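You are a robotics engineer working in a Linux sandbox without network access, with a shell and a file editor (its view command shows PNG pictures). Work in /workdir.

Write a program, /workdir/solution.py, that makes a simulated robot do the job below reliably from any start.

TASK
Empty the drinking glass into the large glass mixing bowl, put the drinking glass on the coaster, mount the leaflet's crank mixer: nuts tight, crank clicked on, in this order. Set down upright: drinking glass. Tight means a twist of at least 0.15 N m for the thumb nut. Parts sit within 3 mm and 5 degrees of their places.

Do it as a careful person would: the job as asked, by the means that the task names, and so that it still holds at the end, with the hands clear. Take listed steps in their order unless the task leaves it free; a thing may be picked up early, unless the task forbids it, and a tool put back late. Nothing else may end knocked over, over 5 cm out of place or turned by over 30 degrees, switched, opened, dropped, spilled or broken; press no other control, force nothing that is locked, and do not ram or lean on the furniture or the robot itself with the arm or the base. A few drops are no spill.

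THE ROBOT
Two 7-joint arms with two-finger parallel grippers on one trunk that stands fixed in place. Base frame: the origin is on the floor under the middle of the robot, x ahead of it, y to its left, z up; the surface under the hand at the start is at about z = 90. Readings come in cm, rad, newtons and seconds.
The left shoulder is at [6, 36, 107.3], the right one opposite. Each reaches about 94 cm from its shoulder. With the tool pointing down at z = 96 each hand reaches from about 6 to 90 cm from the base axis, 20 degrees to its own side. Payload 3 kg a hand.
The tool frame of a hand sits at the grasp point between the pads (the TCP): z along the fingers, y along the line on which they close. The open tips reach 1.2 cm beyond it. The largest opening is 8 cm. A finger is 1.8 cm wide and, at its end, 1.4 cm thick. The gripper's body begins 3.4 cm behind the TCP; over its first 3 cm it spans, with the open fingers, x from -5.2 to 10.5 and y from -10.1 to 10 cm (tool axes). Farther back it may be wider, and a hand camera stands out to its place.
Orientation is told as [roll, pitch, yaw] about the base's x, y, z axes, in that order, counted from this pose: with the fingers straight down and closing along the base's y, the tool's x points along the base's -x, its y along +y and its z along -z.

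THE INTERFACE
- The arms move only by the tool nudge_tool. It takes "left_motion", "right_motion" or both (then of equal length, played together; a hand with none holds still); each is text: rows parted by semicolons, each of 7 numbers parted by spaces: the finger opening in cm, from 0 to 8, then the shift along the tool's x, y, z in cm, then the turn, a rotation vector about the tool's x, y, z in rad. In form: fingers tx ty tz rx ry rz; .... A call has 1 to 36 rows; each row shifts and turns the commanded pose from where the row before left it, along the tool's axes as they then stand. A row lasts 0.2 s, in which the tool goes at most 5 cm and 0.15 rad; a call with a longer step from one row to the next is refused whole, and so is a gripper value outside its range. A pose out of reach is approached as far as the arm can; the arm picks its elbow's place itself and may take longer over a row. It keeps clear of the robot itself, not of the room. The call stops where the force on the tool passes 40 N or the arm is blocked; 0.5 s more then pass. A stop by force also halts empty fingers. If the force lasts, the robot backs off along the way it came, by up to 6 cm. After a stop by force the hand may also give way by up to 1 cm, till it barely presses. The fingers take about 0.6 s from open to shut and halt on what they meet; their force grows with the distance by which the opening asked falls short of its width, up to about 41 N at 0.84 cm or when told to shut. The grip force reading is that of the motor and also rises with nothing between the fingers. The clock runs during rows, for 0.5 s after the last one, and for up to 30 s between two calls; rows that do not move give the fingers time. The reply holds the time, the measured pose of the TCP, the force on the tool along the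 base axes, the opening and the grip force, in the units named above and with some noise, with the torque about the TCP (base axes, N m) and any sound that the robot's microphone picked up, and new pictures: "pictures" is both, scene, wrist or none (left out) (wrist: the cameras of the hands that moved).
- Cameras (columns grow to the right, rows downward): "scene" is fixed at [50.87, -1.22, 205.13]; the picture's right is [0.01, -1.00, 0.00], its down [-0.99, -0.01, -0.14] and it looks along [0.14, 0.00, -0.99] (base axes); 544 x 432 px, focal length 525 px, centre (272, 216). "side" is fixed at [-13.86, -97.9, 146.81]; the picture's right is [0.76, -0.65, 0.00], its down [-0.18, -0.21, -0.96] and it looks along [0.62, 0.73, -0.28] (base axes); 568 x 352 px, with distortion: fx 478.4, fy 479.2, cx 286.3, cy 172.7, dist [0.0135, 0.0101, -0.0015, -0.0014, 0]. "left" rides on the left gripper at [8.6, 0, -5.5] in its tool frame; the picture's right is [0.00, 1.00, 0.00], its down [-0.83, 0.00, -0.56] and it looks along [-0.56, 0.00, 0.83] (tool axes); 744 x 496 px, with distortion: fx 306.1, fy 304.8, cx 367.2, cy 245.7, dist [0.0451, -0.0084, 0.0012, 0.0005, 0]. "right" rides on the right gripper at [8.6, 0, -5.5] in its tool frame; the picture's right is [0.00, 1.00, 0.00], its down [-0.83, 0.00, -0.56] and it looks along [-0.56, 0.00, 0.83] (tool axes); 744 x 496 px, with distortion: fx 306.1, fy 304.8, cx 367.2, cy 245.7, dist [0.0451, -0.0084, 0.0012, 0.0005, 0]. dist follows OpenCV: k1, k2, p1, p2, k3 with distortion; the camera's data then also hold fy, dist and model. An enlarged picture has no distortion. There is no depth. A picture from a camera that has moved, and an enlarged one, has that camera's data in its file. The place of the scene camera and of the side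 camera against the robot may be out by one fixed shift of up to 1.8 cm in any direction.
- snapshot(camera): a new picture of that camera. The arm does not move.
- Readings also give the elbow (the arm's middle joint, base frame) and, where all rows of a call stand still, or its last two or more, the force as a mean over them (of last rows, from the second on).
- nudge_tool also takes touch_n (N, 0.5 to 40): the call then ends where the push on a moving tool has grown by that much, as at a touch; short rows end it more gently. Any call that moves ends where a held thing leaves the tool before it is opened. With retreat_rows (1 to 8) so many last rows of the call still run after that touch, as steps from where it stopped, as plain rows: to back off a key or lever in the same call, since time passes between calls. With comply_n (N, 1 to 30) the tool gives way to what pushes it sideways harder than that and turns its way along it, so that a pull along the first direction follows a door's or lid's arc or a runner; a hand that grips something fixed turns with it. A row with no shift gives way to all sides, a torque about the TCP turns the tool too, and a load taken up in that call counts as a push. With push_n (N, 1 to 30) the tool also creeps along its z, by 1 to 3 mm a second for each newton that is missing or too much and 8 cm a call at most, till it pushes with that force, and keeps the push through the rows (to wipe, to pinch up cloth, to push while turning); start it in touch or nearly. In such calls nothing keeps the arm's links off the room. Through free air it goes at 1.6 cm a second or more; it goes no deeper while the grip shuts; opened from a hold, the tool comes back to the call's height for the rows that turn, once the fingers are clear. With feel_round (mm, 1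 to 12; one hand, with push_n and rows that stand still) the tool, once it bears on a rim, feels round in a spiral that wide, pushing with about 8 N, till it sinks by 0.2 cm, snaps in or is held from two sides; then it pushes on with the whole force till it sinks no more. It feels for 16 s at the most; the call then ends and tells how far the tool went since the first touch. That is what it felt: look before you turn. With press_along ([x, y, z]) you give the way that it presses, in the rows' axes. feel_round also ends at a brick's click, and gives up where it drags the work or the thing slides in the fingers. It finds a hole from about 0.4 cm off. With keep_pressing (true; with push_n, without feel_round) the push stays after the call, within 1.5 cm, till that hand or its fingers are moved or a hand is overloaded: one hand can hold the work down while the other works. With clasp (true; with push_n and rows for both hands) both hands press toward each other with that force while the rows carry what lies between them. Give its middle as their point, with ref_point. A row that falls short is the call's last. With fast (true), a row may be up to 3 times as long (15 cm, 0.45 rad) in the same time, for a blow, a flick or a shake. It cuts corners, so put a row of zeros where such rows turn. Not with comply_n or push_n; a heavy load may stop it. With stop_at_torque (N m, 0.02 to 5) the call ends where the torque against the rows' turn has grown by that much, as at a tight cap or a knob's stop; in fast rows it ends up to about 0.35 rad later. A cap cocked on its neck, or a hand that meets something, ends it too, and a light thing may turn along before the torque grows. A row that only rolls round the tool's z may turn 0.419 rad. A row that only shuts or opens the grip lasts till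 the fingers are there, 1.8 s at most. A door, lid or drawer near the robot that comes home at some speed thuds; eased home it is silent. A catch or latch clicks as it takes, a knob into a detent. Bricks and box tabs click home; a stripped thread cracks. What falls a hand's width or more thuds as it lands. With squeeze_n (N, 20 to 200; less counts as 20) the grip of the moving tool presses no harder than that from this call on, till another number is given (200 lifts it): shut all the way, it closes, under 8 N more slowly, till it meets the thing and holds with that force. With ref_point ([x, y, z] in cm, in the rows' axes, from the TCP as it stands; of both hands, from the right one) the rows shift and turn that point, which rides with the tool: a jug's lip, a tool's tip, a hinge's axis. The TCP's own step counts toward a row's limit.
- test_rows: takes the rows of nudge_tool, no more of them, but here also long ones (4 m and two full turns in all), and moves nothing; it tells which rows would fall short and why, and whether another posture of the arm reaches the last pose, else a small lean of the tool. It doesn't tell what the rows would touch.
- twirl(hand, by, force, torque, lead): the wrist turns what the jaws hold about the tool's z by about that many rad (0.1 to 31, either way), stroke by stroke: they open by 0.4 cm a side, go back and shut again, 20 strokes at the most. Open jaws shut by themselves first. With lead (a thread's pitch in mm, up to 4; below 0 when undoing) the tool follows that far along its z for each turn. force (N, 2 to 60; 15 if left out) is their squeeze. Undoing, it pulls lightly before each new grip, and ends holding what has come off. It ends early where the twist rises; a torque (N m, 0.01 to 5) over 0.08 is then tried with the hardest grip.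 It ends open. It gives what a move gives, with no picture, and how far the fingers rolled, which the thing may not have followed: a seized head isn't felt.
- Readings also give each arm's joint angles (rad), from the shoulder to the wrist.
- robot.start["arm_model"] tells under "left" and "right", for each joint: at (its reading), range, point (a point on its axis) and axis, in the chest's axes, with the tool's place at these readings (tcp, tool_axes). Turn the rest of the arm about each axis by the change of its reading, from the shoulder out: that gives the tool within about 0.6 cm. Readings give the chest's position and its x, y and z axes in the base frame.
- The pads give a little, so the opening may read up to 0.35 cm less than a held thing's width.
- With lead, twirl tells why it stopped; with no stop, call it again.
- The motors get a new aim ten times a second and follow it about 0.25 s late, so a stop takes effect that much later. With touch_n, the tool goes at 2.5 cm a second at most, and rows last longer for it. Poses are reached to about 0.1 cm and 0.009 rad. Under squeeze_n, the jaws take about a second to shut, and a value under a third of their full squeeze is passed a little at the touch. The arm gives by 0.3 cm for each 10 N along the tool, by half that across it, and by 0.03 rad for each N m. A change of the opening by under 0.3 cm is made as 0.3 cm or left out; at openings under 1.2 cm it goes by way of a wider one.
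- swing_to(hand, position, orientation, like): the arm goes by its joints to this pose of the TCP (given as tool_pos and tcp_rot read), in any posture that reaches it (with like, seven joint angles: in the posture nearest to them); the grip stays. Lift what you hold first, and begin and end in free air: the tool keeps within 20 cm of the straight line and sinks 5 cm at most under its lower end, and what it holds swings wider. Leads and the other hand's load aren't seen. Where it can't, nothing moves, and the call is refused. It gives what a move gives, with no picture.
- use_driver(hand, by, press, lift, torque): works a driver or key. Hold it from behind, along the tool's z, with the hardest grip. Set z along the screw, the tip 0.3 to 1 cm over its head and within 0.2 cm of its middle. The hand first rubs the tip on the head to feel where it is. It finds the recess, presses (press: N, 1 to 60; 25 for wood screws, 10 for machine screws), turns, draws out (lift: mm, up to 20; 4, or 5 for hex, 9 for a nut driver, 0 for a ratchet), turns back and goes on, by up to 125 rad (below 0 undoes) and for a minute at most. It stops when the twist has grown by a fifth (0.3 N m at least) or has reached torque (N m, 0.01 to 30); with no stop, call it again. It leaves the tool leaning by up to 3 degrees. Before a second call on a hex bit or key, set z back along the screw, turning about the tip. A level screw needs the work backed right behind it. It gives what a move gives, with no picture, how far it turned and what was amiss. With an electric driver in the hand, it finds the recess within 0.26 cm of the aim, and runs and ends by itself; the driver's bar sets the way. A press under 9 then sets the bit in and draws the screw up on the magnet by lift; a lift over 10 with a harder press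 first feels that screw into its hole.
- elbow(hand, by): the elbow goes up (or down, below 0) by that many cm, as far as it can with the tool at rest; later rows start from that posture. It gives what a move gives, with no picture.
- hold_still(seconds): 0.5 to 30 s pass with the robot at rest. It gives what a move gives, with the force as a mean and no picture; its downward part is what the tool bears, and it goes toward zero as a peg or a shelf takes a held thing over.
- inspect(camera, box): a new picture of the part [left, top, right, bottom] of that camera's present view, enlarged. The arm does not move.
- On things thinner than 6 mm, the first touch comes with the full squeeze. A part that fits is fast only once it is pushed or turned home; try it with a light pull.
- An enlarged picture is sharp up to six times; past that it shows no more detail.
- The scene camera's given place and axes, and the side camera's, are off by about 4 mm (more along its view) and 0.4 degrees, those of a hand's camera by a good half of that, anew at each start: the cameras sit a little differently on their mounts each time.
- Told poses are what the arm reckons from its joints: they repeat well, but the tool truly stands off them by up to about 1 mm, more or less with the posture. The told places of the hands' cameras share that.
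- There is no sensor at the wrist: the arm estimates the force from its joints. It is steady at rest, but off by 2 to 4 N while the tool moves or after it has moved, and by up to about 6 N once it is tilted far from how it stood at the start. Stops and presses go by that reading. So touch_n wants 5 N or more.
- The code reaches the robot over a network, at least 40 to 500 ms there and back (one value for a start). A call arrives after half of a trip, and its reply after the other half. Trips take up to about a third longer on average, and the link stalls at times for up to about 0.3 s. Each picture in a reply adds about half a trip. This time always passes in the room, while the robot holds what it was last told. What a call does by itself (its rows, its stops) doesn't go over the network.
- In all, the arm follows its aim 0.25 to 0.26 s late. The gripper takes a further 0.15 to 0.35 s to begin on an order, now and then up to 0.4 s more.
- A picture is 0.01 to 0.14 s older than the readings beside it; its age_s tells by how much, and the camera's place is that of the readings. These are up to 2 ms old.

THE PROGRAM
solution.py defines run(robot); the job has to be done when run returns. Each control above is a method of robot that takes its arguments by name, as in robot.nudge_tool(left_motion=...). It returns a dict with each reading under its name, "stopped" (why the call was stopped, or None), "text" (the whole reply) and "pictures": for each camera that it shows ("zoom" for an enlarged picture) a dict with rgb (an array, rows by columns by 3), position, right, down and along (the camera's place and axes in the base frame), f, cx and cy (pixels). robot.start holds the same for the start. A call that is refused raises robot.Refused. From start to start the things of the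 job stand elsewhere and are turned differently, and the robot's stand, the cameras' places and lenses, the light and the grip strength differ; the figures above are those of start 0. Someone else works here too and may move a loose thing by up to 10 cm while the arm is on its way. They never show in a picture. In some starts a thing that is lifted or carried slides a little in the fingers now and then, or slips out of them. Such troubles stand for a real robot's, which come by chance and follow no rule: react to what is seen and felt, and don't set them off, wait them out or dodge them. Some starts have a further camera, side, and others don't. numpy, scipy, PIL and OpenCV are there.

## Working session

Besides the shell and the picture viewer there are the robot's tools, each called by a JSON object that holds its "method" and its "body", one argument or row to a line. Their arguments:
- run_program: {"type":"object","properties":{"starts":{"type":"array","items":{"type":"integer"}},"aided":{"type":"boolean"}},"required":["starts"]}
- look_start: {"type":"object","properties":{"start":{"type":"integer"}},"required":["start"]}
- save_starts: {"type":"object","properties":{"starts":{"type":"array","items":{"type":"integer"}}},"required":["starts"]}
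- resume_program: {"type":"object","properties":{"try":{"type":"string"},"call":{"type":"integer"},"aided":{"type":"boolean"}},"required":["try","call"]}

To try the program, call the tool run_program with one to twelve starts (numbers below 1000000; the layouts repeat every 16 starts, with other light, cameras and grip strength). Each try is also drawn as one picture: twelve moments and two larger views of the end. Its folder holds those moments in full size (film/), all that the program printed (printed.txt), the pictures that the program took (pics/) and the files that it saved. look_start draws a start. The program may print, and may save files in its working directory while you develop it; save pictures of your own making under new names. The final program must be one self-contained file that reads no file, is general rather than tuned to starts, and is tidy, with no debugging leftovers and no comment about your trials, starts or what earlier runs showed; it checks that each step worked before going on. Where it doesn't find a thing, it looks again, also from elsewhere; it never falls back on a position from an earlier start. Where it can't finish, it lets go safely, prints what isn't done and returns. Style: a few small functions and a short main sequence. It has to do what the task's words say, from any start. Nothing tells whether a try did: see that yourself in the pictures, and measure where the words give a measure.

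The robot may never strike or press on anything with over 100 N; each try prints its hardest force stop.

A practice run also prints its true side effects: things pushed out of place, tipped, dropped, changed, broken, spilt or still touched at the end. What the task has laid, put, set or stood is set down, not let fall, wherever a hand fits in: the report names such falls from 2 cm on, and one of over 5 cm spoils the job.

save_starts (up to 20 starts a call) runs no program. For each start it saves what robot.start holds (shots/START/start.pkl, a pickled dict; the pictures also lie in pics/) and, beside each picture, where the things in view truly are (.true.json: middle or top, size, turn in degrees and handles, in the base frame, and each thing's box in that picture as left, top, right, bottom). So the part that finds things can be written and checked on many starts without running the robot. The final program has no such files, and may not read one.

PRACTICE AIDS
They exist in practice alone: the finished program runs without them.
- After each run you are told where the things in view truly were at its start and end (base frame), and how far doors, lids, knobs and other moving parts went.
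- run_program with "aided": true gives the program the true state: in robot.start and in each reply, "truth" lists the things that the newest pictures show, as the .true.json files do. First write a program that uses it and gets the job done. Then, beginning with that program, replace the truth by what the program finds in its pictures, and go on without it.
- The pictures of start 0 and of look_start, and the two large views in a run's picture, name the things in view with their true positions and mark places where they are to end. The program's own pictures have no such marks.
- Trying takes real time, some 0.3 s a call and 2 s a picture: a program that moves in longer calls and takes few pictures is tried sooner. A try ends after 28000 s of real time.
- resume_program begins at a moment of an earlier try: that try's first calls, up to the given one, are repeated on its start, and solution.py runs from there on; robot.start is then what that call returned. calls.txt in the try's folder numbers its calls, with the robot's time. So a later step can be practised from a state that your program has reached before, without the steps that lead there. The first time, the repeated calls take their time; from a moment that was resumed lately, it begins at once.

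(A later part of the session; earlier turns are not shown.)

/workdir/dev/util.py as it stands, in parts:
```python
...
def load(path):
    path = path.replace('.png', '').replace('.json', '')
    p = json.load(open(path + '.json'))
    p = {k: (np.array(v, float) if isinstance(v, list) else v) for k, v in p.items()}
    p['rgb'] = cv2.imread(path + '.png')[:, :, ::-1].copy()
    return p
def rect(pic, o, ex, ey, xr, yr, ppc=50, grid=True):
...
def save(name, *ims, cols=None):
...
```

{"method": "run_program", "body": {
  "starts": [4,9,10,11,12,13,14,15],
  "aided": true
}}

```text
start 4: the program ran to its end; ended at 72 s after 63 calls; force stops 0; side effects: none; picture: runs/006_start4/film.png
truly, at the start (base frame, cm): drinking glass middle [73.4, -3.3, 95.4], turned -83.0 degrees; large glass mixing bowl middle [70.0, 15.0, 95.2], turned -90.0 degrees; coaster top [72.5, -19.7, 90.5], turned -95.0 degrees; mixer bridge middle [65.1, 46.1, 93.3], turned -1.0 degrees; beater middle [74.9, 34.3, 97.4], turned -91.0 degrees; beater middle [81.7, 34.3, 97.4], turned -91.0 degrees; gearbox middle [61.9, 35.6, 93.1], turned -1.0 degrees; thumb nut middle [53.5, -4.8, 91.6], turned -81.0 degrees; thumb nut middle [54.6, -11.7, 91.6], turned -81.0 degrees; crank middle [60.8, -5.7, 92.0], turned -124.0 degrees; glass flour bowl middle [64.0, -31.5, 94.5], turned -70.0 degrees; crank board middle [57.5, -7.7, 90.8], turned -81.0 degrees
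truly, at the end (base frame, cm): drinking glass middle [73.4, -3.3, 95.4], turned -83.0 degrees; large glass mixing bowl middle [70.0, 15.0, 95.2], turned -90.0 degrees; coaster top [72.5, -19.7, 90.5], turned -95.0 degrees; mixer bridge middle [65.1, 46.1, 93.3], turned -1.0 degrees; beater middle [74.9, 34.3, 97.4], turned -91.0 degrees; beater middle [81.7, 34.3, 97.4], turned -91.0 degrees; gearbox middle [61.9, 35.6, 93.1], turned -1.0 degrees; thumb nut middle [53.5, -4.8, 91.6], turned -81.0 degrees; thumb nut middle [54.6, -11.7, 91.6], turned -81.0 degrees; crank middle [60.8, -5.7, 92.0], turned -124.0 degrees
truly, parts that move: kitchen scale tare button slides from 0 (shut) to 2 (open) mm: -0 at the start, -0 to -0 on the way, -0 at the end
no view (70.0, 15.0, 95.2) 75

start 9: the program ran to its end; ended at 88 s after 67 calls; force stops 0; side effects: none; picture: runs/006_start9/film.png
truly, at the start (base frame, cm): drinking glass middle [65.9, -14.3, 95.4], turned -91.0 degrees; large glass mixing bowl middle [65.0, 5.0, 95.2], turned -90.0 degrees; coaster top [69.6, -28.5, 90.5], turned -101.0 degrees; mixer bridge middle [59.0, 36.5, 93.3], turned 0.0 degrees; beater middle [68.0, 27.8, 97.1], turned 123.0 degrees; beater middle [77.7, 29.6, 92.1], turned 110.0 degrees; gearbox middle [52.4, 23.3, 93.1], turned 180.0 degrees; thumb nut middle [48.6, -15.2, 91.6], turned -94.0 degrees; thumb nut middle [43.9, -37.1, 90.8], turned -169.0 degrees; crank middle [54.8, -19.2, 93.1], turned -94.0 degrees; mixer board middle [62.5, 31.0, 95.6], turned -90.0 degrees
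truly, at the end (base frame, cm): drinking glass middle [65.9, -14.3, 95.4], turned -91.0 degrees; large glass mixing bowl middle [65.0, 5.0, 95.2], turned -90.0 degrees; coaster top [69.6, -28.5, 90.5], turned -101.0 degrees; mixer bridge middle [59.0, 36.5, 93.3], turned 0.0 degrees; beater middle [68.0, 27.8, 97.1], turned 123.0 degrees; beater middle [77.7, 29.6, 92.1], turned 110.0 degrees; gearbox middle [52.4, 23.3, 93.1], turned 180.0 degrees; thumb nut middle [48.6, -15.2, 91.6], turned -94.0 degrees; thumb nut middle [43.9, -37.1, 90.8], turned -169.0 degrees; crank middle [54.8, -19.2, 93.1], turned -94.0 degrees; glass flour bowl middle [59.0, -41.5, 94.5], turned -70.0 degrees; balloon whisk middle [62.8, 47.5, 92.2], turned 4.0 degrees

start 10: the program ran to its end; ended at 95 s after 67 calls; force stops 0; side effects: none; picture: runs/006_start10/film.png
truly, at the start (base frame, cm): drinking glass middle [73.8, -13.8, 95.4], turned -97.0 degrees; large glass mixing bowl middle [70.0, 5.0, 95.2], turned -90.0 degrees; coaster top [80.2, -28.1, 90.5], turned -109.0 degrees; mixer bridge middle [64.0, 36.5, 93.3], turned 0.0 degrees; beater middle [80.2, 21.4, 92.1], turned 0.0 degrees; beater middle [81.4, 30.0, 92.4], turned -114.0 degrees; gearbox middle [60.9, 26.0, 93.1], turned 0.0 degrees; thumb nut middle [53.7, -16.0, 91.6], turned -90.0 degrees; thumb nut middle [53.7, -23.0, 91.6], turned -90.0 degrees; crank middle [62.6, -18.0, 92.0], turned 116.0 degrees; glass flour bowl middle [64.0, -41.5, 94.5], turned -70.0 degrees; crank board middle [57.2, -19.5, 90.8], turned -90.0 degrees
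truly, at the end (base frame, cm): drinking glass middle [73.8, -13.8, 95.4], turned -97.0 degrees; large glass mixing bowl middle [70.0, 5.0, 95.2], turned -90.0 degrees; coaster top [80.2, -28.1, 90.5], turned -109.0 degrees; mixer bridge middle [64.0, 36.5, 93.3], turned 0.0 degrees; beater middle [80.2, 21.4, 92.1], turned 0.0 degrees; beater middle [81.4, 30.0, 92.4], turned -114.0 degrees; gearbox middle [60.9, 26.0, 93.1], turned 0.0 degrees; thumb nut middle [53.7, -16.0, 91.6], turned -90.0 degrees; thumb nut middle [53.7, -23.0, 91.6], turned -90.0 degrees; crank middle [62.6, -18.0, 92.0], turned 116.0 degrees
truly, parts that move: kitchen scale tare button slides from 0 (shut) to 2 (open) mm: -0 at the start, -0 to -0 on the way, -0 at the end

start 11: the program ran to its end; ended at 67 s after 59 calls; force stops 0; side effects: none; picture: runs/006_start11/film.png
truly, at the start (base frame, cm): drinking glass middle [76.5, -18.3, 95.4], turned -99.0 degrees; large glass mixing bowl middle [70.0, 0.0, 95.2], turned -90.0 degrees; coaster top [75.0, -31.7, 90.5], turned -94.0 degrees; mixer bridge middle [66.2, 31.3, 93.3], turned 0.0 degrees; beater middle [76.1, 19.6, 97.4], turned -90.0 degrees; beater middle [87.6, 30.4, 92.0], turned 22.0 degrees; gearbox middle [63.1, 20.8, 93.1], turned 0.0 degrees; thumb nut middle [53.9, -20.6, 91.6], turned -91.0 degrees; thumb nut middle [53.7, -27.6, 91.6], turned -91.0 degrees; crank middle [59.8, -25.4, 92.0], turned 65.0 degrees; mixer board middle [69.7, 25.8, 95.6], turned -90.0 degrees; balloon whisk middle [67.8, 42.5, 92.2], turned 4.0 degrees; glass flour bowl middle [64.0, -46.5, 94.5], turned -70.0 degrees; crank board middle [57.3, -24.2, 90.8], turned -91.0 degrees
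truly, at the end (base frame, cm): drinking glass middle [76.5, -18.3, 95.4], turned -99.0 degrees; large glass mixing bowl middle [70.0, 0.0, 95.2], turned -90.0 degrees; coaster top [75.0, -31.7, 90.5], turned -94.0 degrees; mixer bridge middle [66.2, 31.3, 93.3], turned 0.0 degrees; beater middle [76.1, 19.6, 97.4], turned -90.0 degrees; beater middle [87.6, 30.4, 92.0], turned 22.0 degrees; gearbox middle [63.1, 20.8, 93.1], turned 0.0 degrees; thumb nut middle [53.9, -20.6, 91.6], turned -91.0 degrees; thumb nut middle [53.7, -27.6, 91.6], turned -91.0 degrees; crank middle [59.8, -25.4, 92.0], turned 65.0 degrees
truly, parts that move: kitchen scale tare button slides from 0 (shut) to 2 (open) mm: -0 at the start, -0 to -0 on the way, -0 at the end
no view (87.6, 30.4, 92.0) 75
no view (87.6, 30.4, 92.0) 60

start 12: the program ran to its end; ended at 74 s after 67 calls; force stops 0; side effects: none; picture: runs/006_start12/film.png
truly, at the start (base frame, cm): drinking glass middle [69.5, -13.2, 95.4], turned 164.0 degrees; large glass mixing bowl middle [65.0, 5.0, 95.2], turned -90.0 degrees; coaster top [69.0, -29.1, 90.5], turned -107.0 degrees; mixer bridge middle [59.0, 36.5, 93.3], turned 0.0 degrees; beater middle [68.9, 24.8, 97.4], turned -90.0 degrees; beater middle [75.7, 24.8, 97.4], turned -90.0 degrees; gearbox middle [56.0, 22.7, 93.1], turned -162.0 degrees; thumb nut middle [48.7, -16.0, 91.6], turned -90.0 degrees; thumb nut middle [47.4, -24.4, 91.6], turned 55.0 degrees; crank middle [54.7, -20.6, 92.0], turned 174.0 degrees; mixer board middle [62.5, 31.0, 95.6], turned -90.0 degrees; crank board middle [52.2, -19.5, 90.8], turned -90.0 degrees
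truly, at the end (base frame, cm): drinking glass middle [69.5, -13.2, 95.4], turned 164.0 degrees; large glass mixing bowl middle [65.0, 5.0, 95.2], turned -90.0 degrees; coaster top [69.0, -29.1, 90.5], turned -107.0 degrees; mixer bridge middle [59.0, 36.5, 93.3], turned 0.0 degrees; beater middle [68.9, 24.8, 97.4], turned -90.0 degrees; beater middle [75.7, 24.8, 97.4], turned -90.0 degrees; gearbox middle [56.0, 22.7, 93.1], turned -162.0 degrees; thumb nut middle [48.7, -16.0, 91.6], turned -90.0 degrees; thumb nut middle [47.4, -24.4, 91.6], turned 55.0 degrees; crank middle [54.7, -20.6, 92.0], turned 174.0 degrees; glass flour bowl middle [59.0, -41.5, 94.5], turned -70.0 degrees; balloon whisk middle [62.8, 47.5, 92.2], turned 4.0 degrees

start 13: the program ran to its end; ended at 85 s after 67 calls; force stops 0; side effects: none; picture: runs/006_start13/film.png
truly, at the start (base frame, cm): drinking glass middle [70.7, -19.3, 95.4], turned -91.0 degrees; large glass mixing bowl middle [50.3, 0.1, 95.2], turned -86.0 degrees; coaster top [70.4, -31.5, 90.5], turned -117.0 degrees; mixer bridge middle [51.9, 23.6, 92.9], turned 11.0 degrees; beater middle [74.3, 17.8, 92.4], turned -159.0 degrees; beater middle [69.5, 33.0, 92.4], turned 114.0 degrees; gearbox middle [72.1, -2.7, 92.3], turned -54.0 degrees; thumb nut middle [49.8, -19.9, 91.6], turned -91.0 degrees; thumb nut middle [49.7, -26.9, 91.6], turned -91.0 degrees; crank middle [56.2, -23.5, 93.1], turned -91.0 degrees
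truly, at the end (base frame, cm): drinking glass middle [70.7, -19.3, 95.4], turned -91.0 degrees; large glass mixing bowl middle [50.3, 0.1, 95.2], turned -86.0 degrees; coaster top [70.4, -31.5, 90.5], turned -117.0 degrees; mixer bridge middle [51.9, 23.6, 92.9], turned 11.0 degrees; beater middle [74.3, 17.8, 92.4], turned -159.0 degrees; beater middle [69.5, 33.0, 92.4], turned 114.0 degrees; gearbox middle [72.1, -2.7, 92.3], turned -54.0 degrees; thumb nut middle [49.8, -19.9, 91.6], turned -91.0 degrees; thumb nut middle [49.7, -26.9, 91.6], turned -91.0 degrees; crank middle [56.2, -23.5, 93.1], turned -91.0 degrees; glass flour bowl middle [59.0, -46.5, 94.5], turned -70.0 degrees; balloon whisk middle [62.8, 42.5, 92.2], turned 4.0 degrees
truly, parts that move: kitchen scale tare button slides from 0 (shut) to 2 (open) mm: -0 at the start, -0 to -0 on the way, -0 at the end

start 14: the program ran to its end; ended at 83 s after 67 calls; force stops 0; side effects: none; picture: runs/006_start14/film.png
truly, at the start (base frame, cm): drinking glass middle [76.9, -12.6, 95.4], turned -94.0 degrees; large glass mixing bowl middle [65.0, 5.0, 95.2], turned -90.0 degrees; coaster top [75.5, -24.5, 90.5], turned -106.0 degrees; mixer bridge middle [59.0, 36.5, 93.3], turned 0.0 degrees; beater middle [68.9, 24.8, 97.4], turned -90.0 degrees; beater middle [75.7, 24.8, 97.4], turned -90.0 degrees; gearbox middle [55.9, 26.0, 93.1], turned 0.0 degrees; thumb nut middle [49.9, -17.6, 91.6], turned 10.0 degrees; thumb nut middle [56.4, -21.3, 91.6], turned -24.0 degrees; crank middle [57.1, -14.6, 91.9], turned -163.0 degrees; mixer board middle [62.5, 31.0, 95.6], turned -90.0 degrees; glass flour bowl middle [59.0, -41.5, 94.5], turned -70.0 degrees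; crank board middle [53.5, -19.4, 90.8], turned -89.0 degrees; balloon whisk middle [62.8, 47.5, 92.2], turned 4.0 degrees; coaster middle [75.5, -24.5, 90.3], turned -106.0 degrees
truly, at the end (base frame, cm): drinking glass middle [76.9, -12.6, 95.4], turned -94.0 degrees; large glass mixing bowl middle [65.0, 5.0, 95.2], turned -90.0 degrees; coaster top [75.5, -24.5, 90.5], turned -106.0 degrees; mixer bridge middle [59.0, 36.5, 93.3], turned 0.0 degrees; beater middle [68.9, 24.8, 97.4], turned -90.0 degrees; beater middle [75.7, 24.8, 97.4], turned -90.0 degrees; gearbox middle [55.9, 26.0, 93.1], turned 0.0 degrees; thumb nut middle [49.9, -17.6, 91.6], turned 10.0 degrees; thumb nut middle [56.4, -21.3, 91.6], turned -24.0 degrees; crank middle [57.1, -14.6, 91.9], turned -163.0 degrees; glass flour bowl middle [59.0, -41.5, 94.5], turned -70.0 degrees; balloon whisk middle [62.8, 47.5, 92.2], turned 4.0 degrees
truly, parts that move: kitchen scale tare button slides from 0 (shut) to 2 (open) mm: -0 at the start, -0 to -0 on the way, -0 at the end

start 15: the program ran to its end; ended at 75 s after 67 calls; force stops 0; side effects: none; picture: runs/006_start15/film.png
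truly, at the start (base frame, cm): drinking glass middle [68.5, -18.2, 95.4], turned -86.0 degrees; large glass mixing bowl middle [65.0, 0.0, 95.2], turned -90.0 degrees; coaster top [70.0, -33.1, 90.5], turned -64.0 degrees; mixer bridge middle [59.0, 31.5, 93.3], turned 0.0 degrees; beater middle [79.1, 28.9, 92.0], turned 47.0 degrees; beater middle [47.0, 9.9, 91.6], turned -40.0 degrees; gearbox middle [55.9, 21.0, 93.1], turned 0.0 degrees; thumb nut middle [48.1, -21.0, 91.6], turned -86.0 degrees; thumb nut middle [50.7, -25.1, 91.6], turned 110.0 degrees; crank middle [54.9, -24.0, 93.1], turned -86.0 degrees; glass flour bowl middle [59.0, -46.5, 94.5], turned -70.0 degrees
truly, at the end (base frame, cm): drinking glass middle [68.5, -18.2, 95.4], turned -86.0 degrees; large glass mixing bowl middle [65.0, 0.0, 95.2], turned -90.0 degrees; coaster top [70.0, -33.1, 90.5], turned -64.0 degrees; mixer bridge middle [59.0, 31.5, 93.3], turned 0.0 degrees; beater middle [79.1, 28.9, 92.0], turned 47.0 degrees; beater middle [47.0, 9.9, 91.6], turned -40.0 degrees; gearbox middle [55.9, 21.0, 93.1], turned 0.0 degrees; thumb nut middle [48.1, -21.0, 91.6], turned -86.0 degrees; thumb nut middle [50.7, -25.1, 91.6], turned 110.0 degrees; crank middle [54.9, -24.0, 93.1], turned -86.0 degrees; glass flour bowl middle [59.0, -46.5, 94.5], turned -70.0 degrees; balloon whisk middle [62.8, 42.5, 92.2], turned 4.0 degrees; kitchen scale tare button middle [49.4, 62.5, 91.9], slid to -0.0 (shut 0.0, open 0.2)
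truly, parts that move: kitchen scale tare button slides from 0 (shut) to 2 (open) mm: -0 at the start, -0 to -0 on the way, -0 at the end
```

```bash
cd /workdir/dev; ls ../runs/005_start1 ../runs/005_start1/pics | tr '\n' ' '; cat >> util.py <<'E'
def rundir(s):
    return glob.glob(f'/workdir/runs/00[56]_start{s}')[0]
def truth(s):
    return json.load(open(rundir(s) + '/truth.json'))
E
python3 - <<'E'
from util import *
ims=[]
for s in range(16):
    d=rundir(s);T=truth(s)
    fs=sorted(glob.glob(d+'/pics/*_left.png'))[1:]
    bs=[t for t in T if t['name']=='beater']
    for b in bs:
        if b['tilt']==0: continue
        c=b['centre']
        p=load(fs[1] if c[0]>65 else fs[3])
        im=rect(p,[c[0],c[1],92],[0,-1,0],[1,0,0],(-15,15),(-15,15),10,False)
        cv2.putText(im,f'{s} {c} {b["tilt"]}',(2,12),0,.45,(255,255,0))
        ims.append(im)
save('a',*ims,cols=5)
E
```

```text
../runs/005_start1: calls.txt film film.png pics printed.txt solution.py truth.json  ../runs/005_start1/pics: 000_left.json 000_left.png 000_right.json 000_right.png 000_scene.json 000_scene.png 000_side.json 000_side.png 003_scene.json 003_scene.png 005_left.json 005_left.png 007_left.json 007_left.png 010_left.json 010_left.png 012_left.json 012_left.png 017_zoom.json 017_zoom.png 022_zoom.json 022_zoom.png 027_zoom.json 027_zoom.png 031_zoom.json 031_zoom.png 036_zoom.json 036_zoom.png 041_zoom.json 041_zoom.png 046_right.json 046_right.png 048_right.json 048_right.png 050_right.json 050_right.png 053_right.json 053_right.png 058_zoom.json 058_zoom.png 063_zoom.json 063_zoom.png 068_zoom.json 068_zoom.png 072_zoom.json 072_zoom.png 078_zoom.json 078_zoom.png 
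```

View /workdir/pics/a.png

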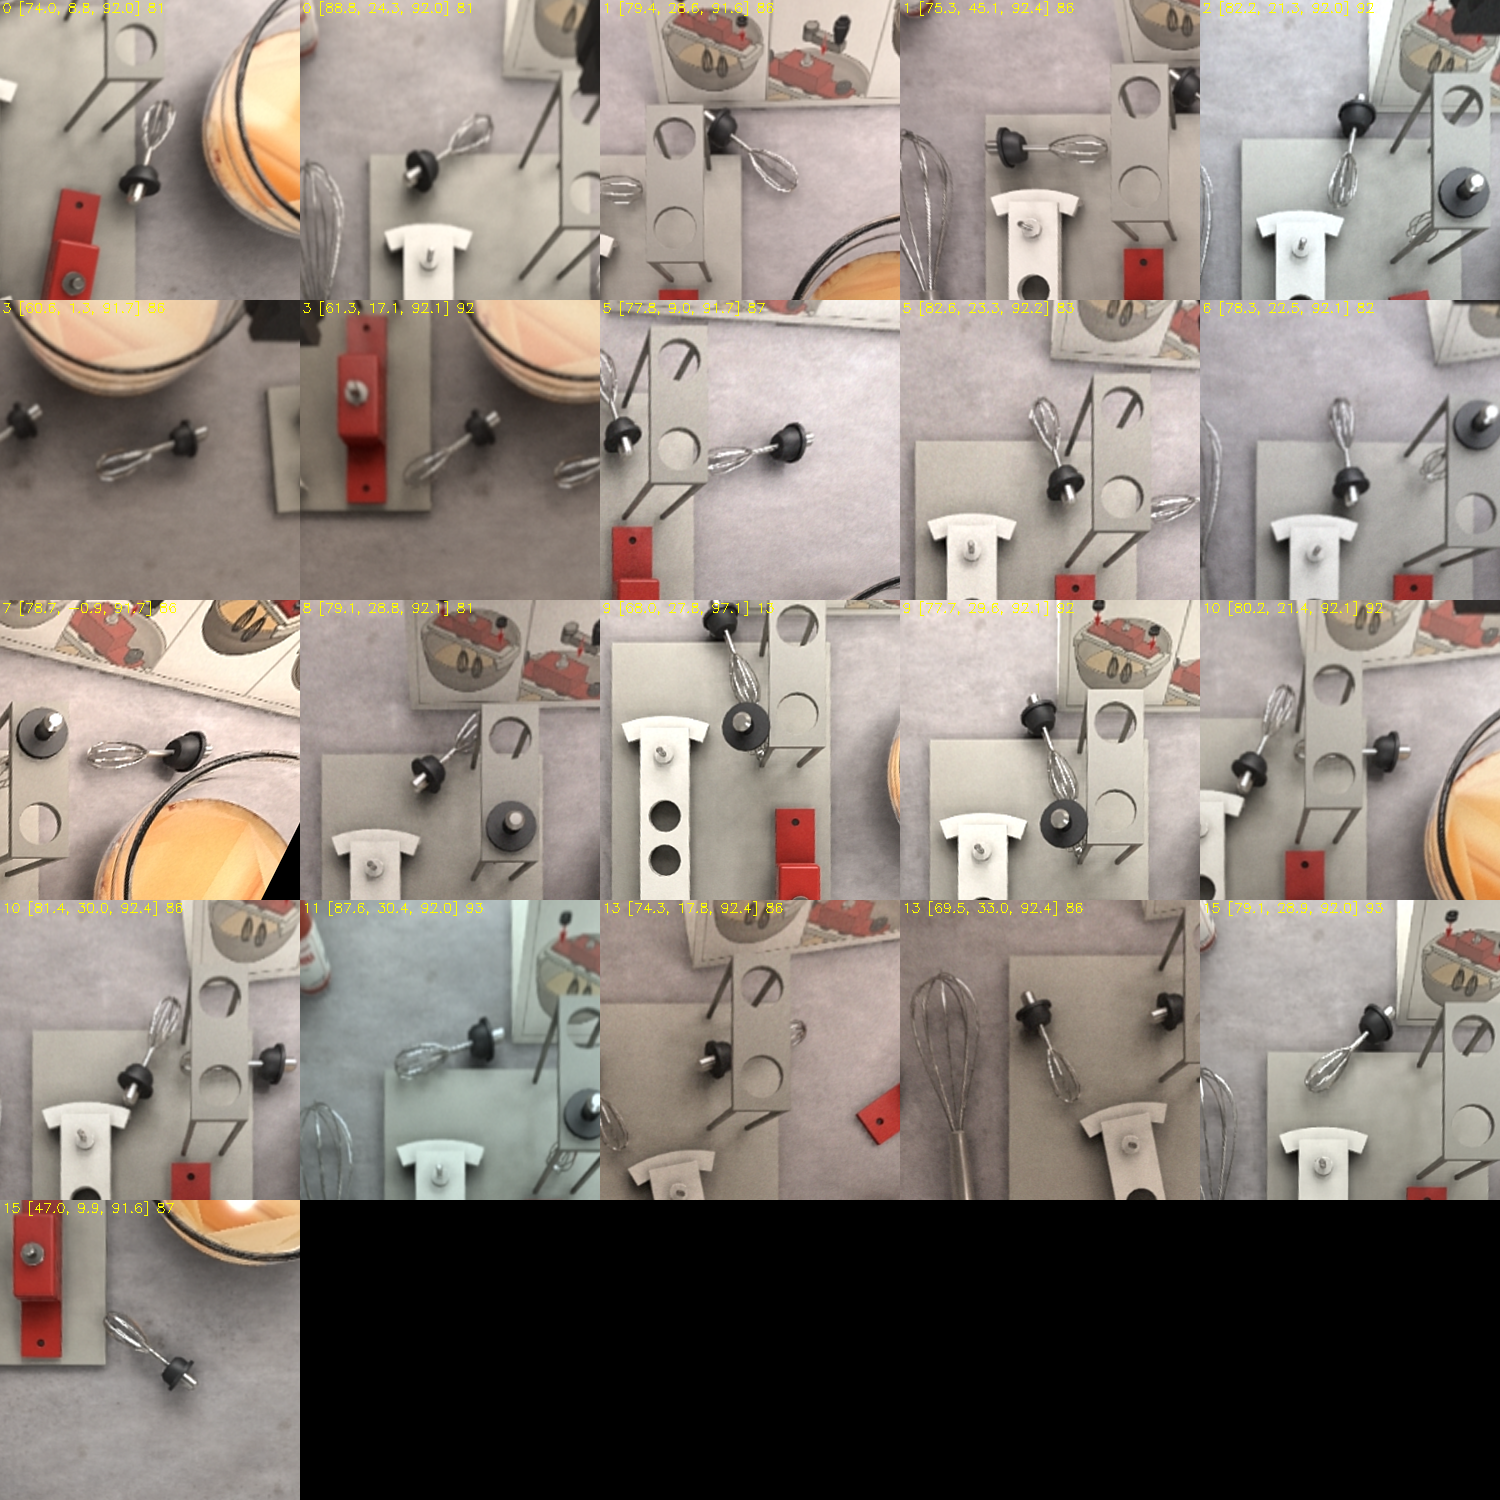

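```bash
cd /workdir/dev; python3 - <<'E'
from util import *
seen={}
for s in range(16):
    T=truth(s)
    b=[t for t in T if t['name']=='mixer bridge'][0]
    for t in T:
        if t['name'] in('mixer leaflet','mixer board'): print(s,t['name'],t['centre'],t['size'],t['yaw'],t['tilt'])
        seen.setdefault(t['name'],t)
for k,t in seen.items(): print(k,t.get('centre'),t['size'],t.get('foot_top_z'))
ims=[]
for s in (0,1,6,7,9,13):
    p=load(glob.glob(rundir(s)+'/pics/003_scene.png')[0])
    ims.append(rect(p,[0,0,90],[0,-1,0],[1,0,0],(-65,60),(35,115),6,False))
save('a',*ims,cols=2)
E
```

```text
0 mixer board [72.5, 21.0, 95.6] [23.0, 34.0, 11.2] -90.0 0
1 mixer board [62.5, 41.0, 95.6] [23.0, 34.0, 11.2] -90.0 0
1 mixer leaflet [94.3, 17.1, 103.3] [42.0, 19.3, 26.5] -89.0 0
2 mixer board [67.4, 20.9, 95.6] [23.0, 34.0, 11.2] -90.0 0
2 mixer leaflet [96.8, -2.2, 103.3] [42.0, 19.3, 26.5] -90.0 0
3 mixer board [72.5, 31.0, 95.6] [23.0, 34.0, 11.2] -90.0 0
3 mixer leaflet [105.2, 10.2, 103.3] [42.0, 19.3, 26.5] -87.0 0
4 mixer board [68.6, 40.6, 95.6] [23.0, 34.0, 11.2] -91.0 0
4 mixer leaflet [98.6, 18.6, 103.3] [42.0, 19.3, 26.5] -95.0 0
5 mixer board [67.5, 26.0, 95.6] [23.0, 34.0, 11.2] -90.0 0
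5 mixer leaflet [101.4, 1.8, 103.3] [42.0, 19.3, 26.5] -94.0 0
6 mixer board [62.9, 20.3, 95.6] [23.0, 34.0, 11.2] -90.0 0
6 mixer leaflet [101.0, -6.7, 103.3] [42.0, 19.3, 26.5] -81.0 0
7 mixer board [62.5, 21.0, 95.6] [23.0, 34.0, 11.2] -90.0 0
7 mixer leaflet [96.3, -3.6, 103.3] [42.0, 19.3, 26.5] -103.0 0
8 mixer board [62.5, 31.0, 95.6] [23.0, 34.0, 11.2] -90.0 0
8 mixer leaflet [94.1, 12.3, 103.3] [42.0, 19.3, 26.5] -89.0 0
9 mixer board [62.5, 31.0, 95.6] [23.0, 34.0, 11.2] -90.0 0
9 mixer leaflet [92.0, 8.0, 103.3] [42.0, 19.3, 26.5] -90.0 0
10 mixer board [67.5, 31.0, 95.6] [23.0, 34.0, 11.2] -90.0 0
10 mixer leaflet [100.9, 6.1, 103.3] [42.0, 19.3, 26.5] -84.0 0
11 mixer board [69.7, 25.8, 95.6] [23.0, 34.0, 11.2] -90.0 0
11 mixer leaflet [99.2, 2.7, 103.3] [42.0, 19.3, 26.5] -90.0 0
12 mixer board [62.5, 31.0, 95.6] [23.0, 34.0, 11.2] -90.0 0
12 mixer leaflet [94.9, 5.9, 103.3] [42.0, 19.3, 26.5] -92.0 0
13 mixer board [62.5, 26.0, 95.6] [23.0, 34.0, 11.2] -90.0 0
13 mixer leaflet [95.7, 3.9, 103.3] [42.0, 19.3, 26.5] -82.0 0
14 mixer board [62.5, 31.0, 95.6] [23.0, 34.0, 11.2] -90.0 0
14 mixer leaflet [96.6, 5.5, 103.3] [42.0, 19.3, 26.5] -101.0 0
15 mixer board [62.5, 26.0, 95.6] [23.0, 34.0, 11.2] -90.0 0
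15 mixer leaflet [92.0, 3.0, 103.3] [42.0, 19.3, 26.5] -90.0 0
drinking glass [75.4, -22.1, 95.4] [8.2, 8.2, 10.8] [90.0, 100.8]
large glass mixing bowl [75.0, -5.0, 95.2] [22.8, 22.8, 10.3] [90.0, 100.3]
coaster None [8.0, 8.0] None
mixer bridge [69.0, 26.5, 93.3] [24.4, 8.7, 5.0] [90.8, 95.8]
beater [74.0, 8.8, 92.0] [3.8, 3.8, 11.9] [88.8, 95.2]
gearbox [60.6, 17.1, 93.1] [19.2, 4.1, 4.7] [90.8, 95.5]
thumb nut [59.1, -25.4, 91.6] [2.7, 2.7, 1.6] [90.8, 92.4]
crank [66.2, -25.8, 92.0] [7.9, 2.4, 4.6] [90.3, 93.8]
glass flour bowl [69.0, -51.5, 94.5] [19.8, 19.8, 9.0] [90.0, 99.0]
crank board [62.8, -28.7, 90.8] [15.0, 13.0, 1.6] [90.0, 91.6]
balloon whisk [72.8, 37.5, 92.2] [28.1, 6.6, 6.3] [87.8, 96.7]Traceback (most recent call last):
  File "<stdin>", line 9, in <module>
KeyError: 'size'
```

View /workdir/pics/a.png

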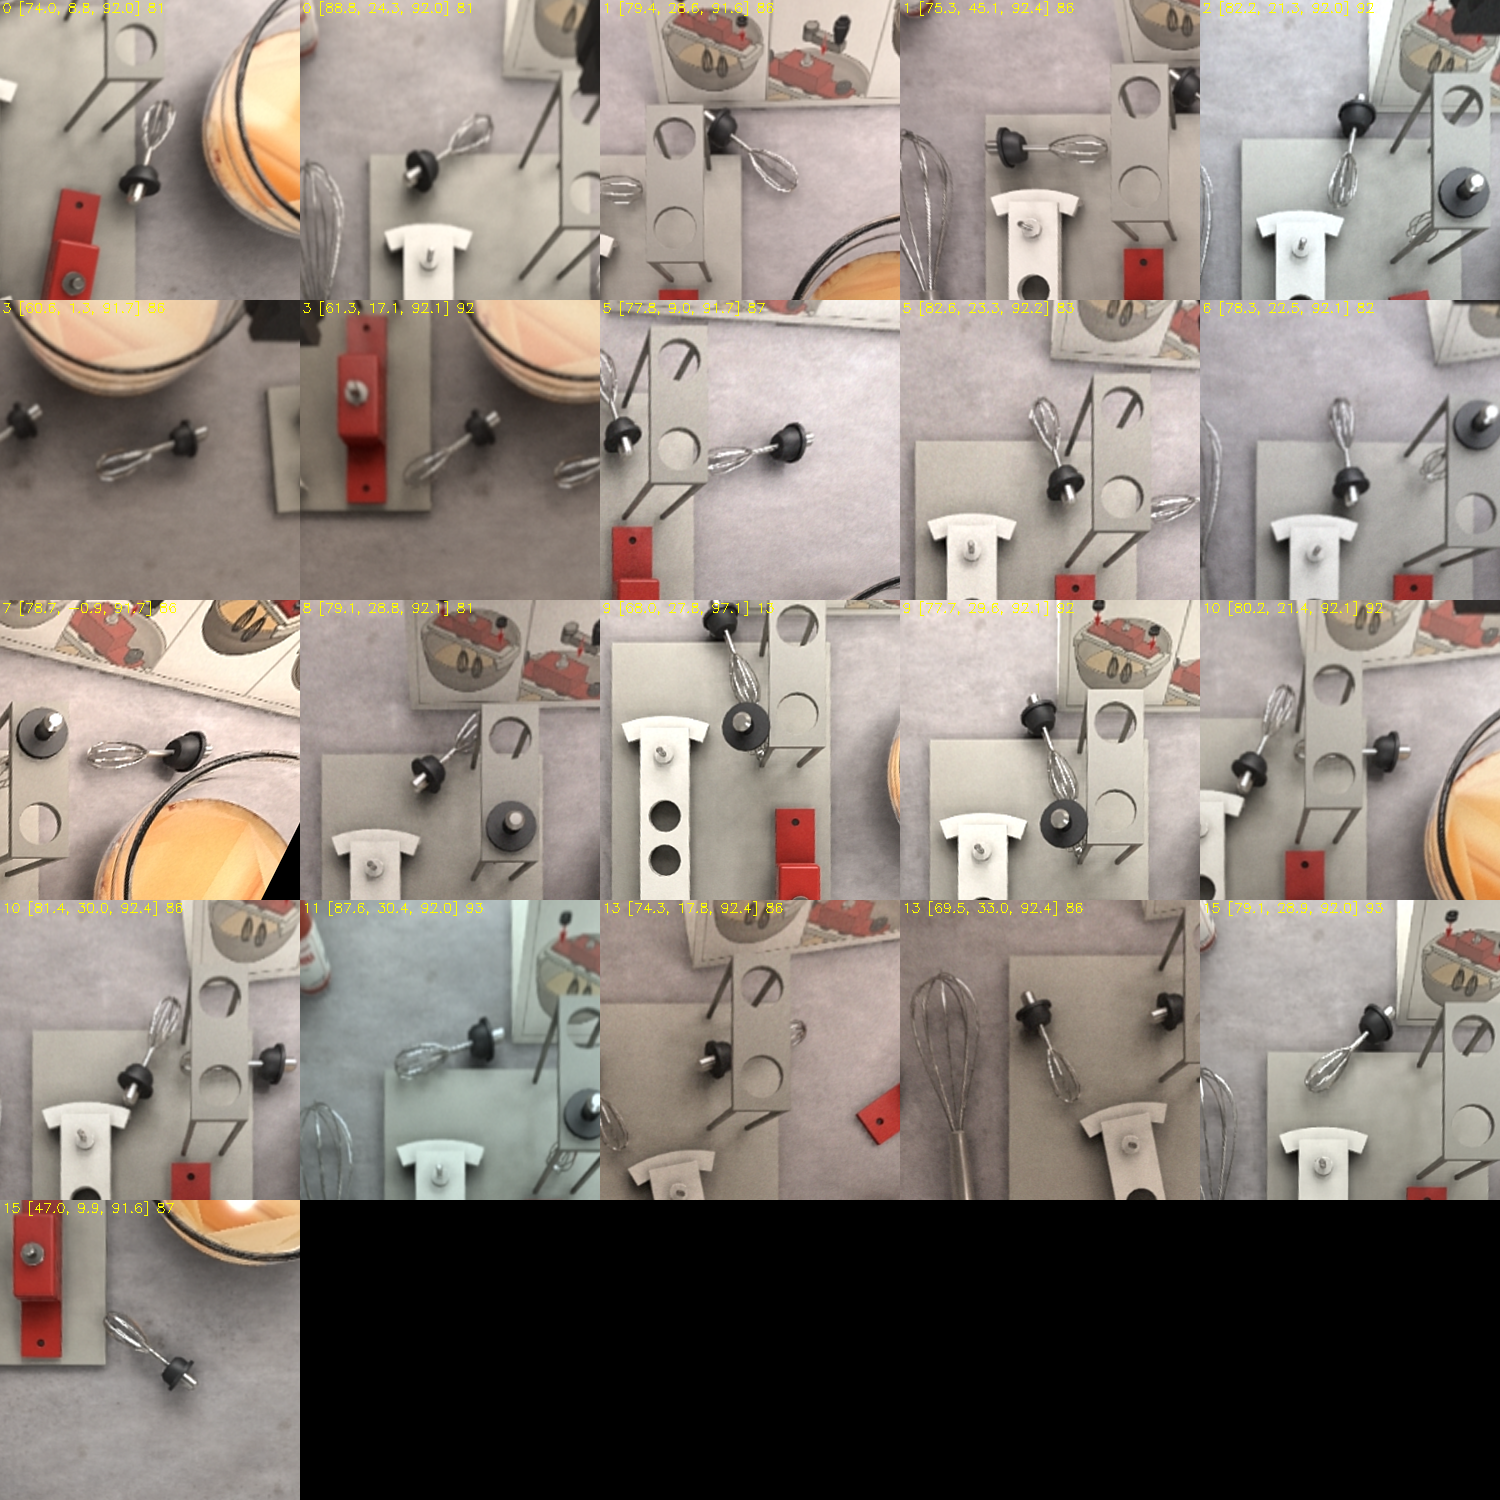

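```bash
cd /workdir/dev; python3 - <<'E'
from util import *
seen={}
for s in range(16):
    for t in truth(s): seen.setdefault(t['name'],t)
for k,t in list(seen.items())[10:]: print(k,t.get('centre'),t.get('size'),t.get('foot_top_z'))
ims=[]
for s in (0,1,6,7,9,13):
    p=load(glob.glob(rundir(s)+'/pics/003_scene.png')[0])
    ims.append(rect(p,[0,0,90],[0,-1,0],[1,0,0],(-65,60),(35,115),6,False))
save('a',*ims,cols=2)
E
```

```text
balloon whisk [72.8, 37.5, 92.2] [28.1, 6.6, 6.3] [87.8, 96.7]
kitchen scale tare button [59.4, 57.5, 91.9] None None
tablespoon [69.0, 46.0, 90.9] [20.4, 4.2, 1.8] [90.0, 91.8]
mixer board [72.5, 21.0, 95.6] [23.0, 34.0, 11.2] [90.0, 101.2]
lid [102.0, 40.0, 99.4] [3.9, 3.9, 1.8] [98.5, 100.3]
small glass bowl [88.5, 55.0, 92.7] [11.9, 11.6, 5.4] [90.0, 95.4]
mixer leaflet [94.3, 17.1, 103.3] [42.0, 19.3, 26.5] [90.0, 116.5]
rubber spatula [58.0, -49.0, 90.6] [26.6, 5.4, 1.3] [90.0, 91.3]
little glass dish [73.8, -41.5, 92.3] [9.9, 9.6, 4.6] [90.0, 94.6]
pastry brush [59.0, -56.5, 90.6] [20.6, 3.6, 1.1] [90.0, 91.1]
glass potato bowl [88.5, -28.0, 94.5] [19.8, 19.8, 9.0] [90.0, 99.0]
paprika jar [97.0, 40.0, 95.0] [4.3, 4.3, 10.0] [90.0, 100.0]
kitchen scale [63.0, 68.0, 90.9] [17.0, 22.0, 1.8] [90.0, 91.8]Traceback (most recent call last):
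  File "<stdin>", line 8, in <module>
IndexError: list index out of range
```

View /workdir/pics/a.png

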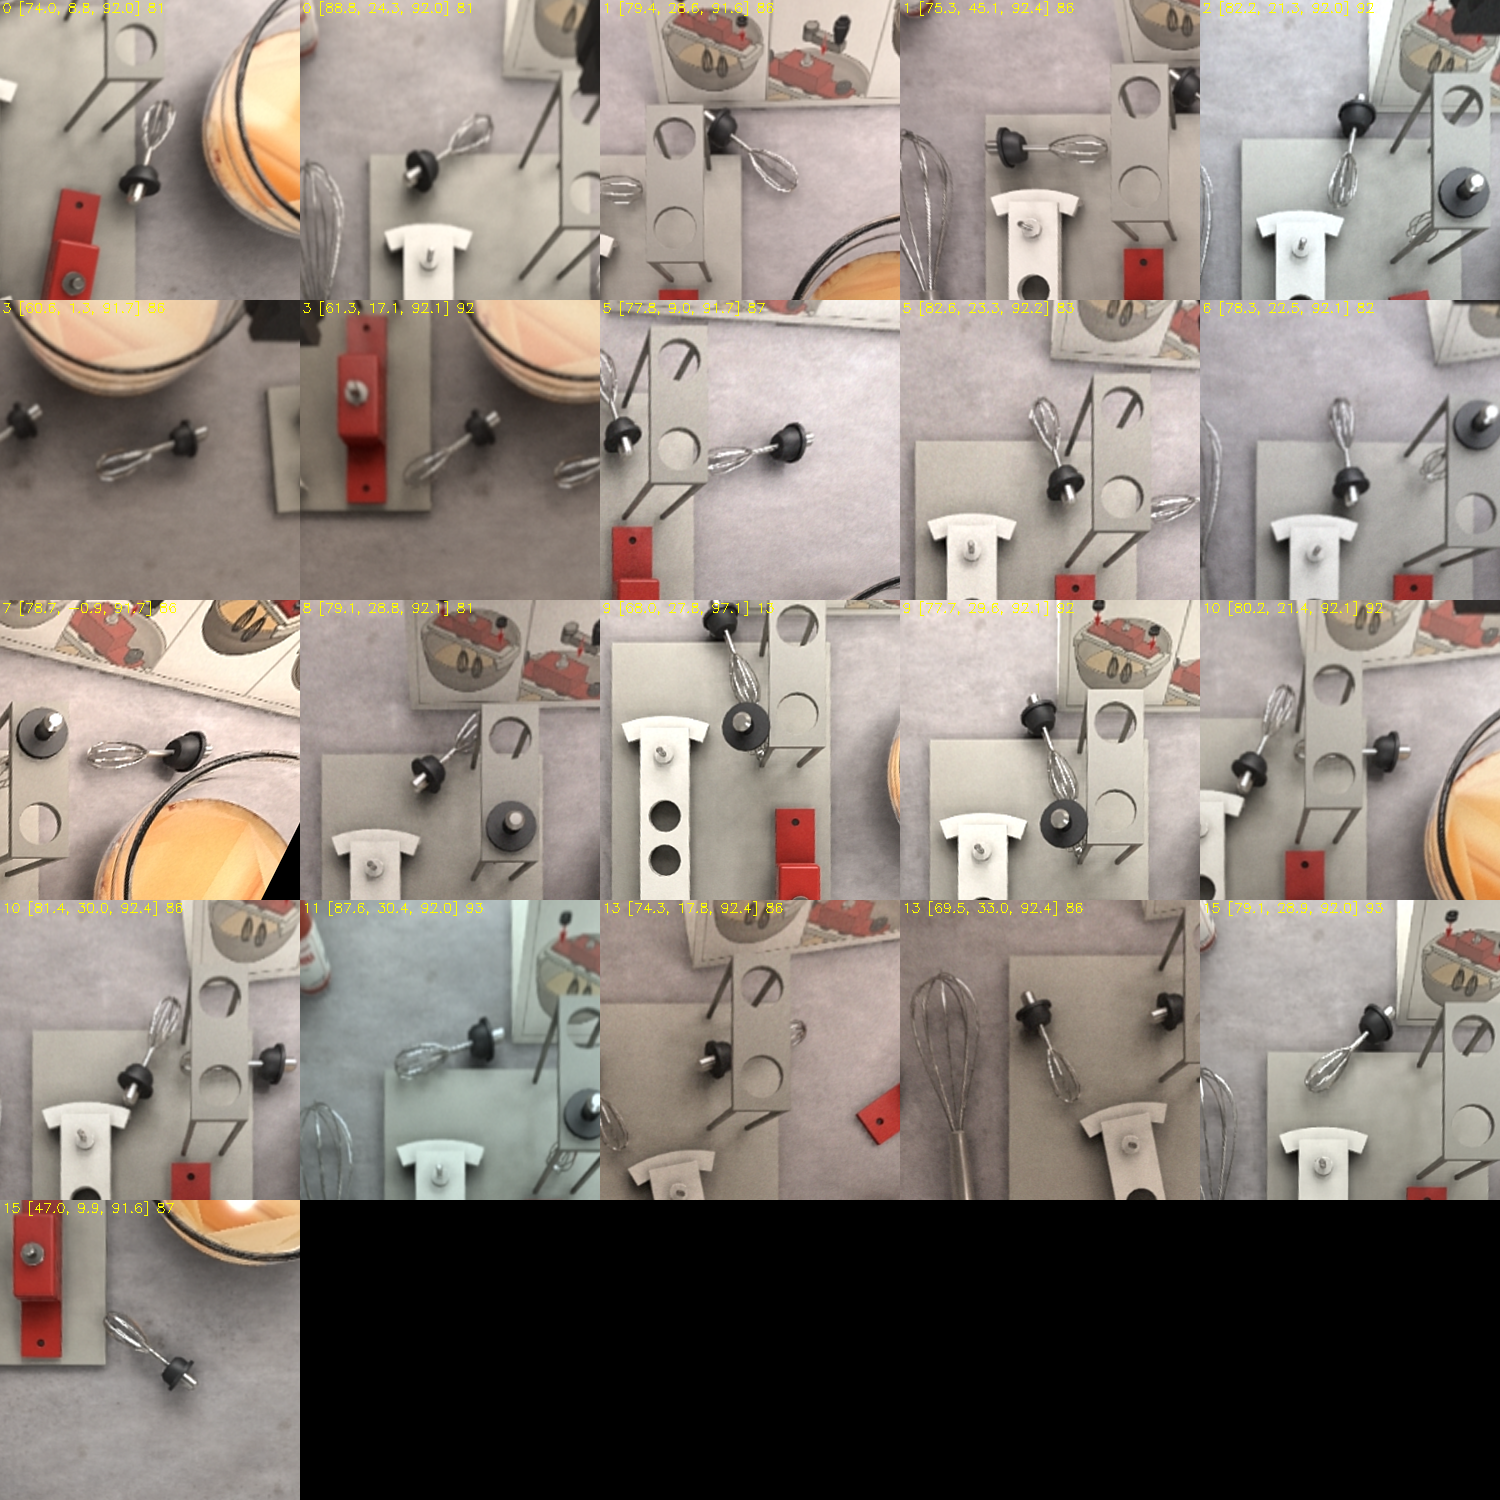

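```bash
cd /workdir/dev; python3 - <<'E'
from util import *
ims=[]
for s in (0,1,6,7,9,13):
    p=load(sorted(glob.glob(rundir(s)+'/pics/*_scene.png'))[1])
    ims.append(rect(p,[0,0,90],[0,-1,0],[1,0,0],(-65,60),(35,115),6,False))
save('a',*ims,cols=2); print('ok')
E
```

```text
ok
```

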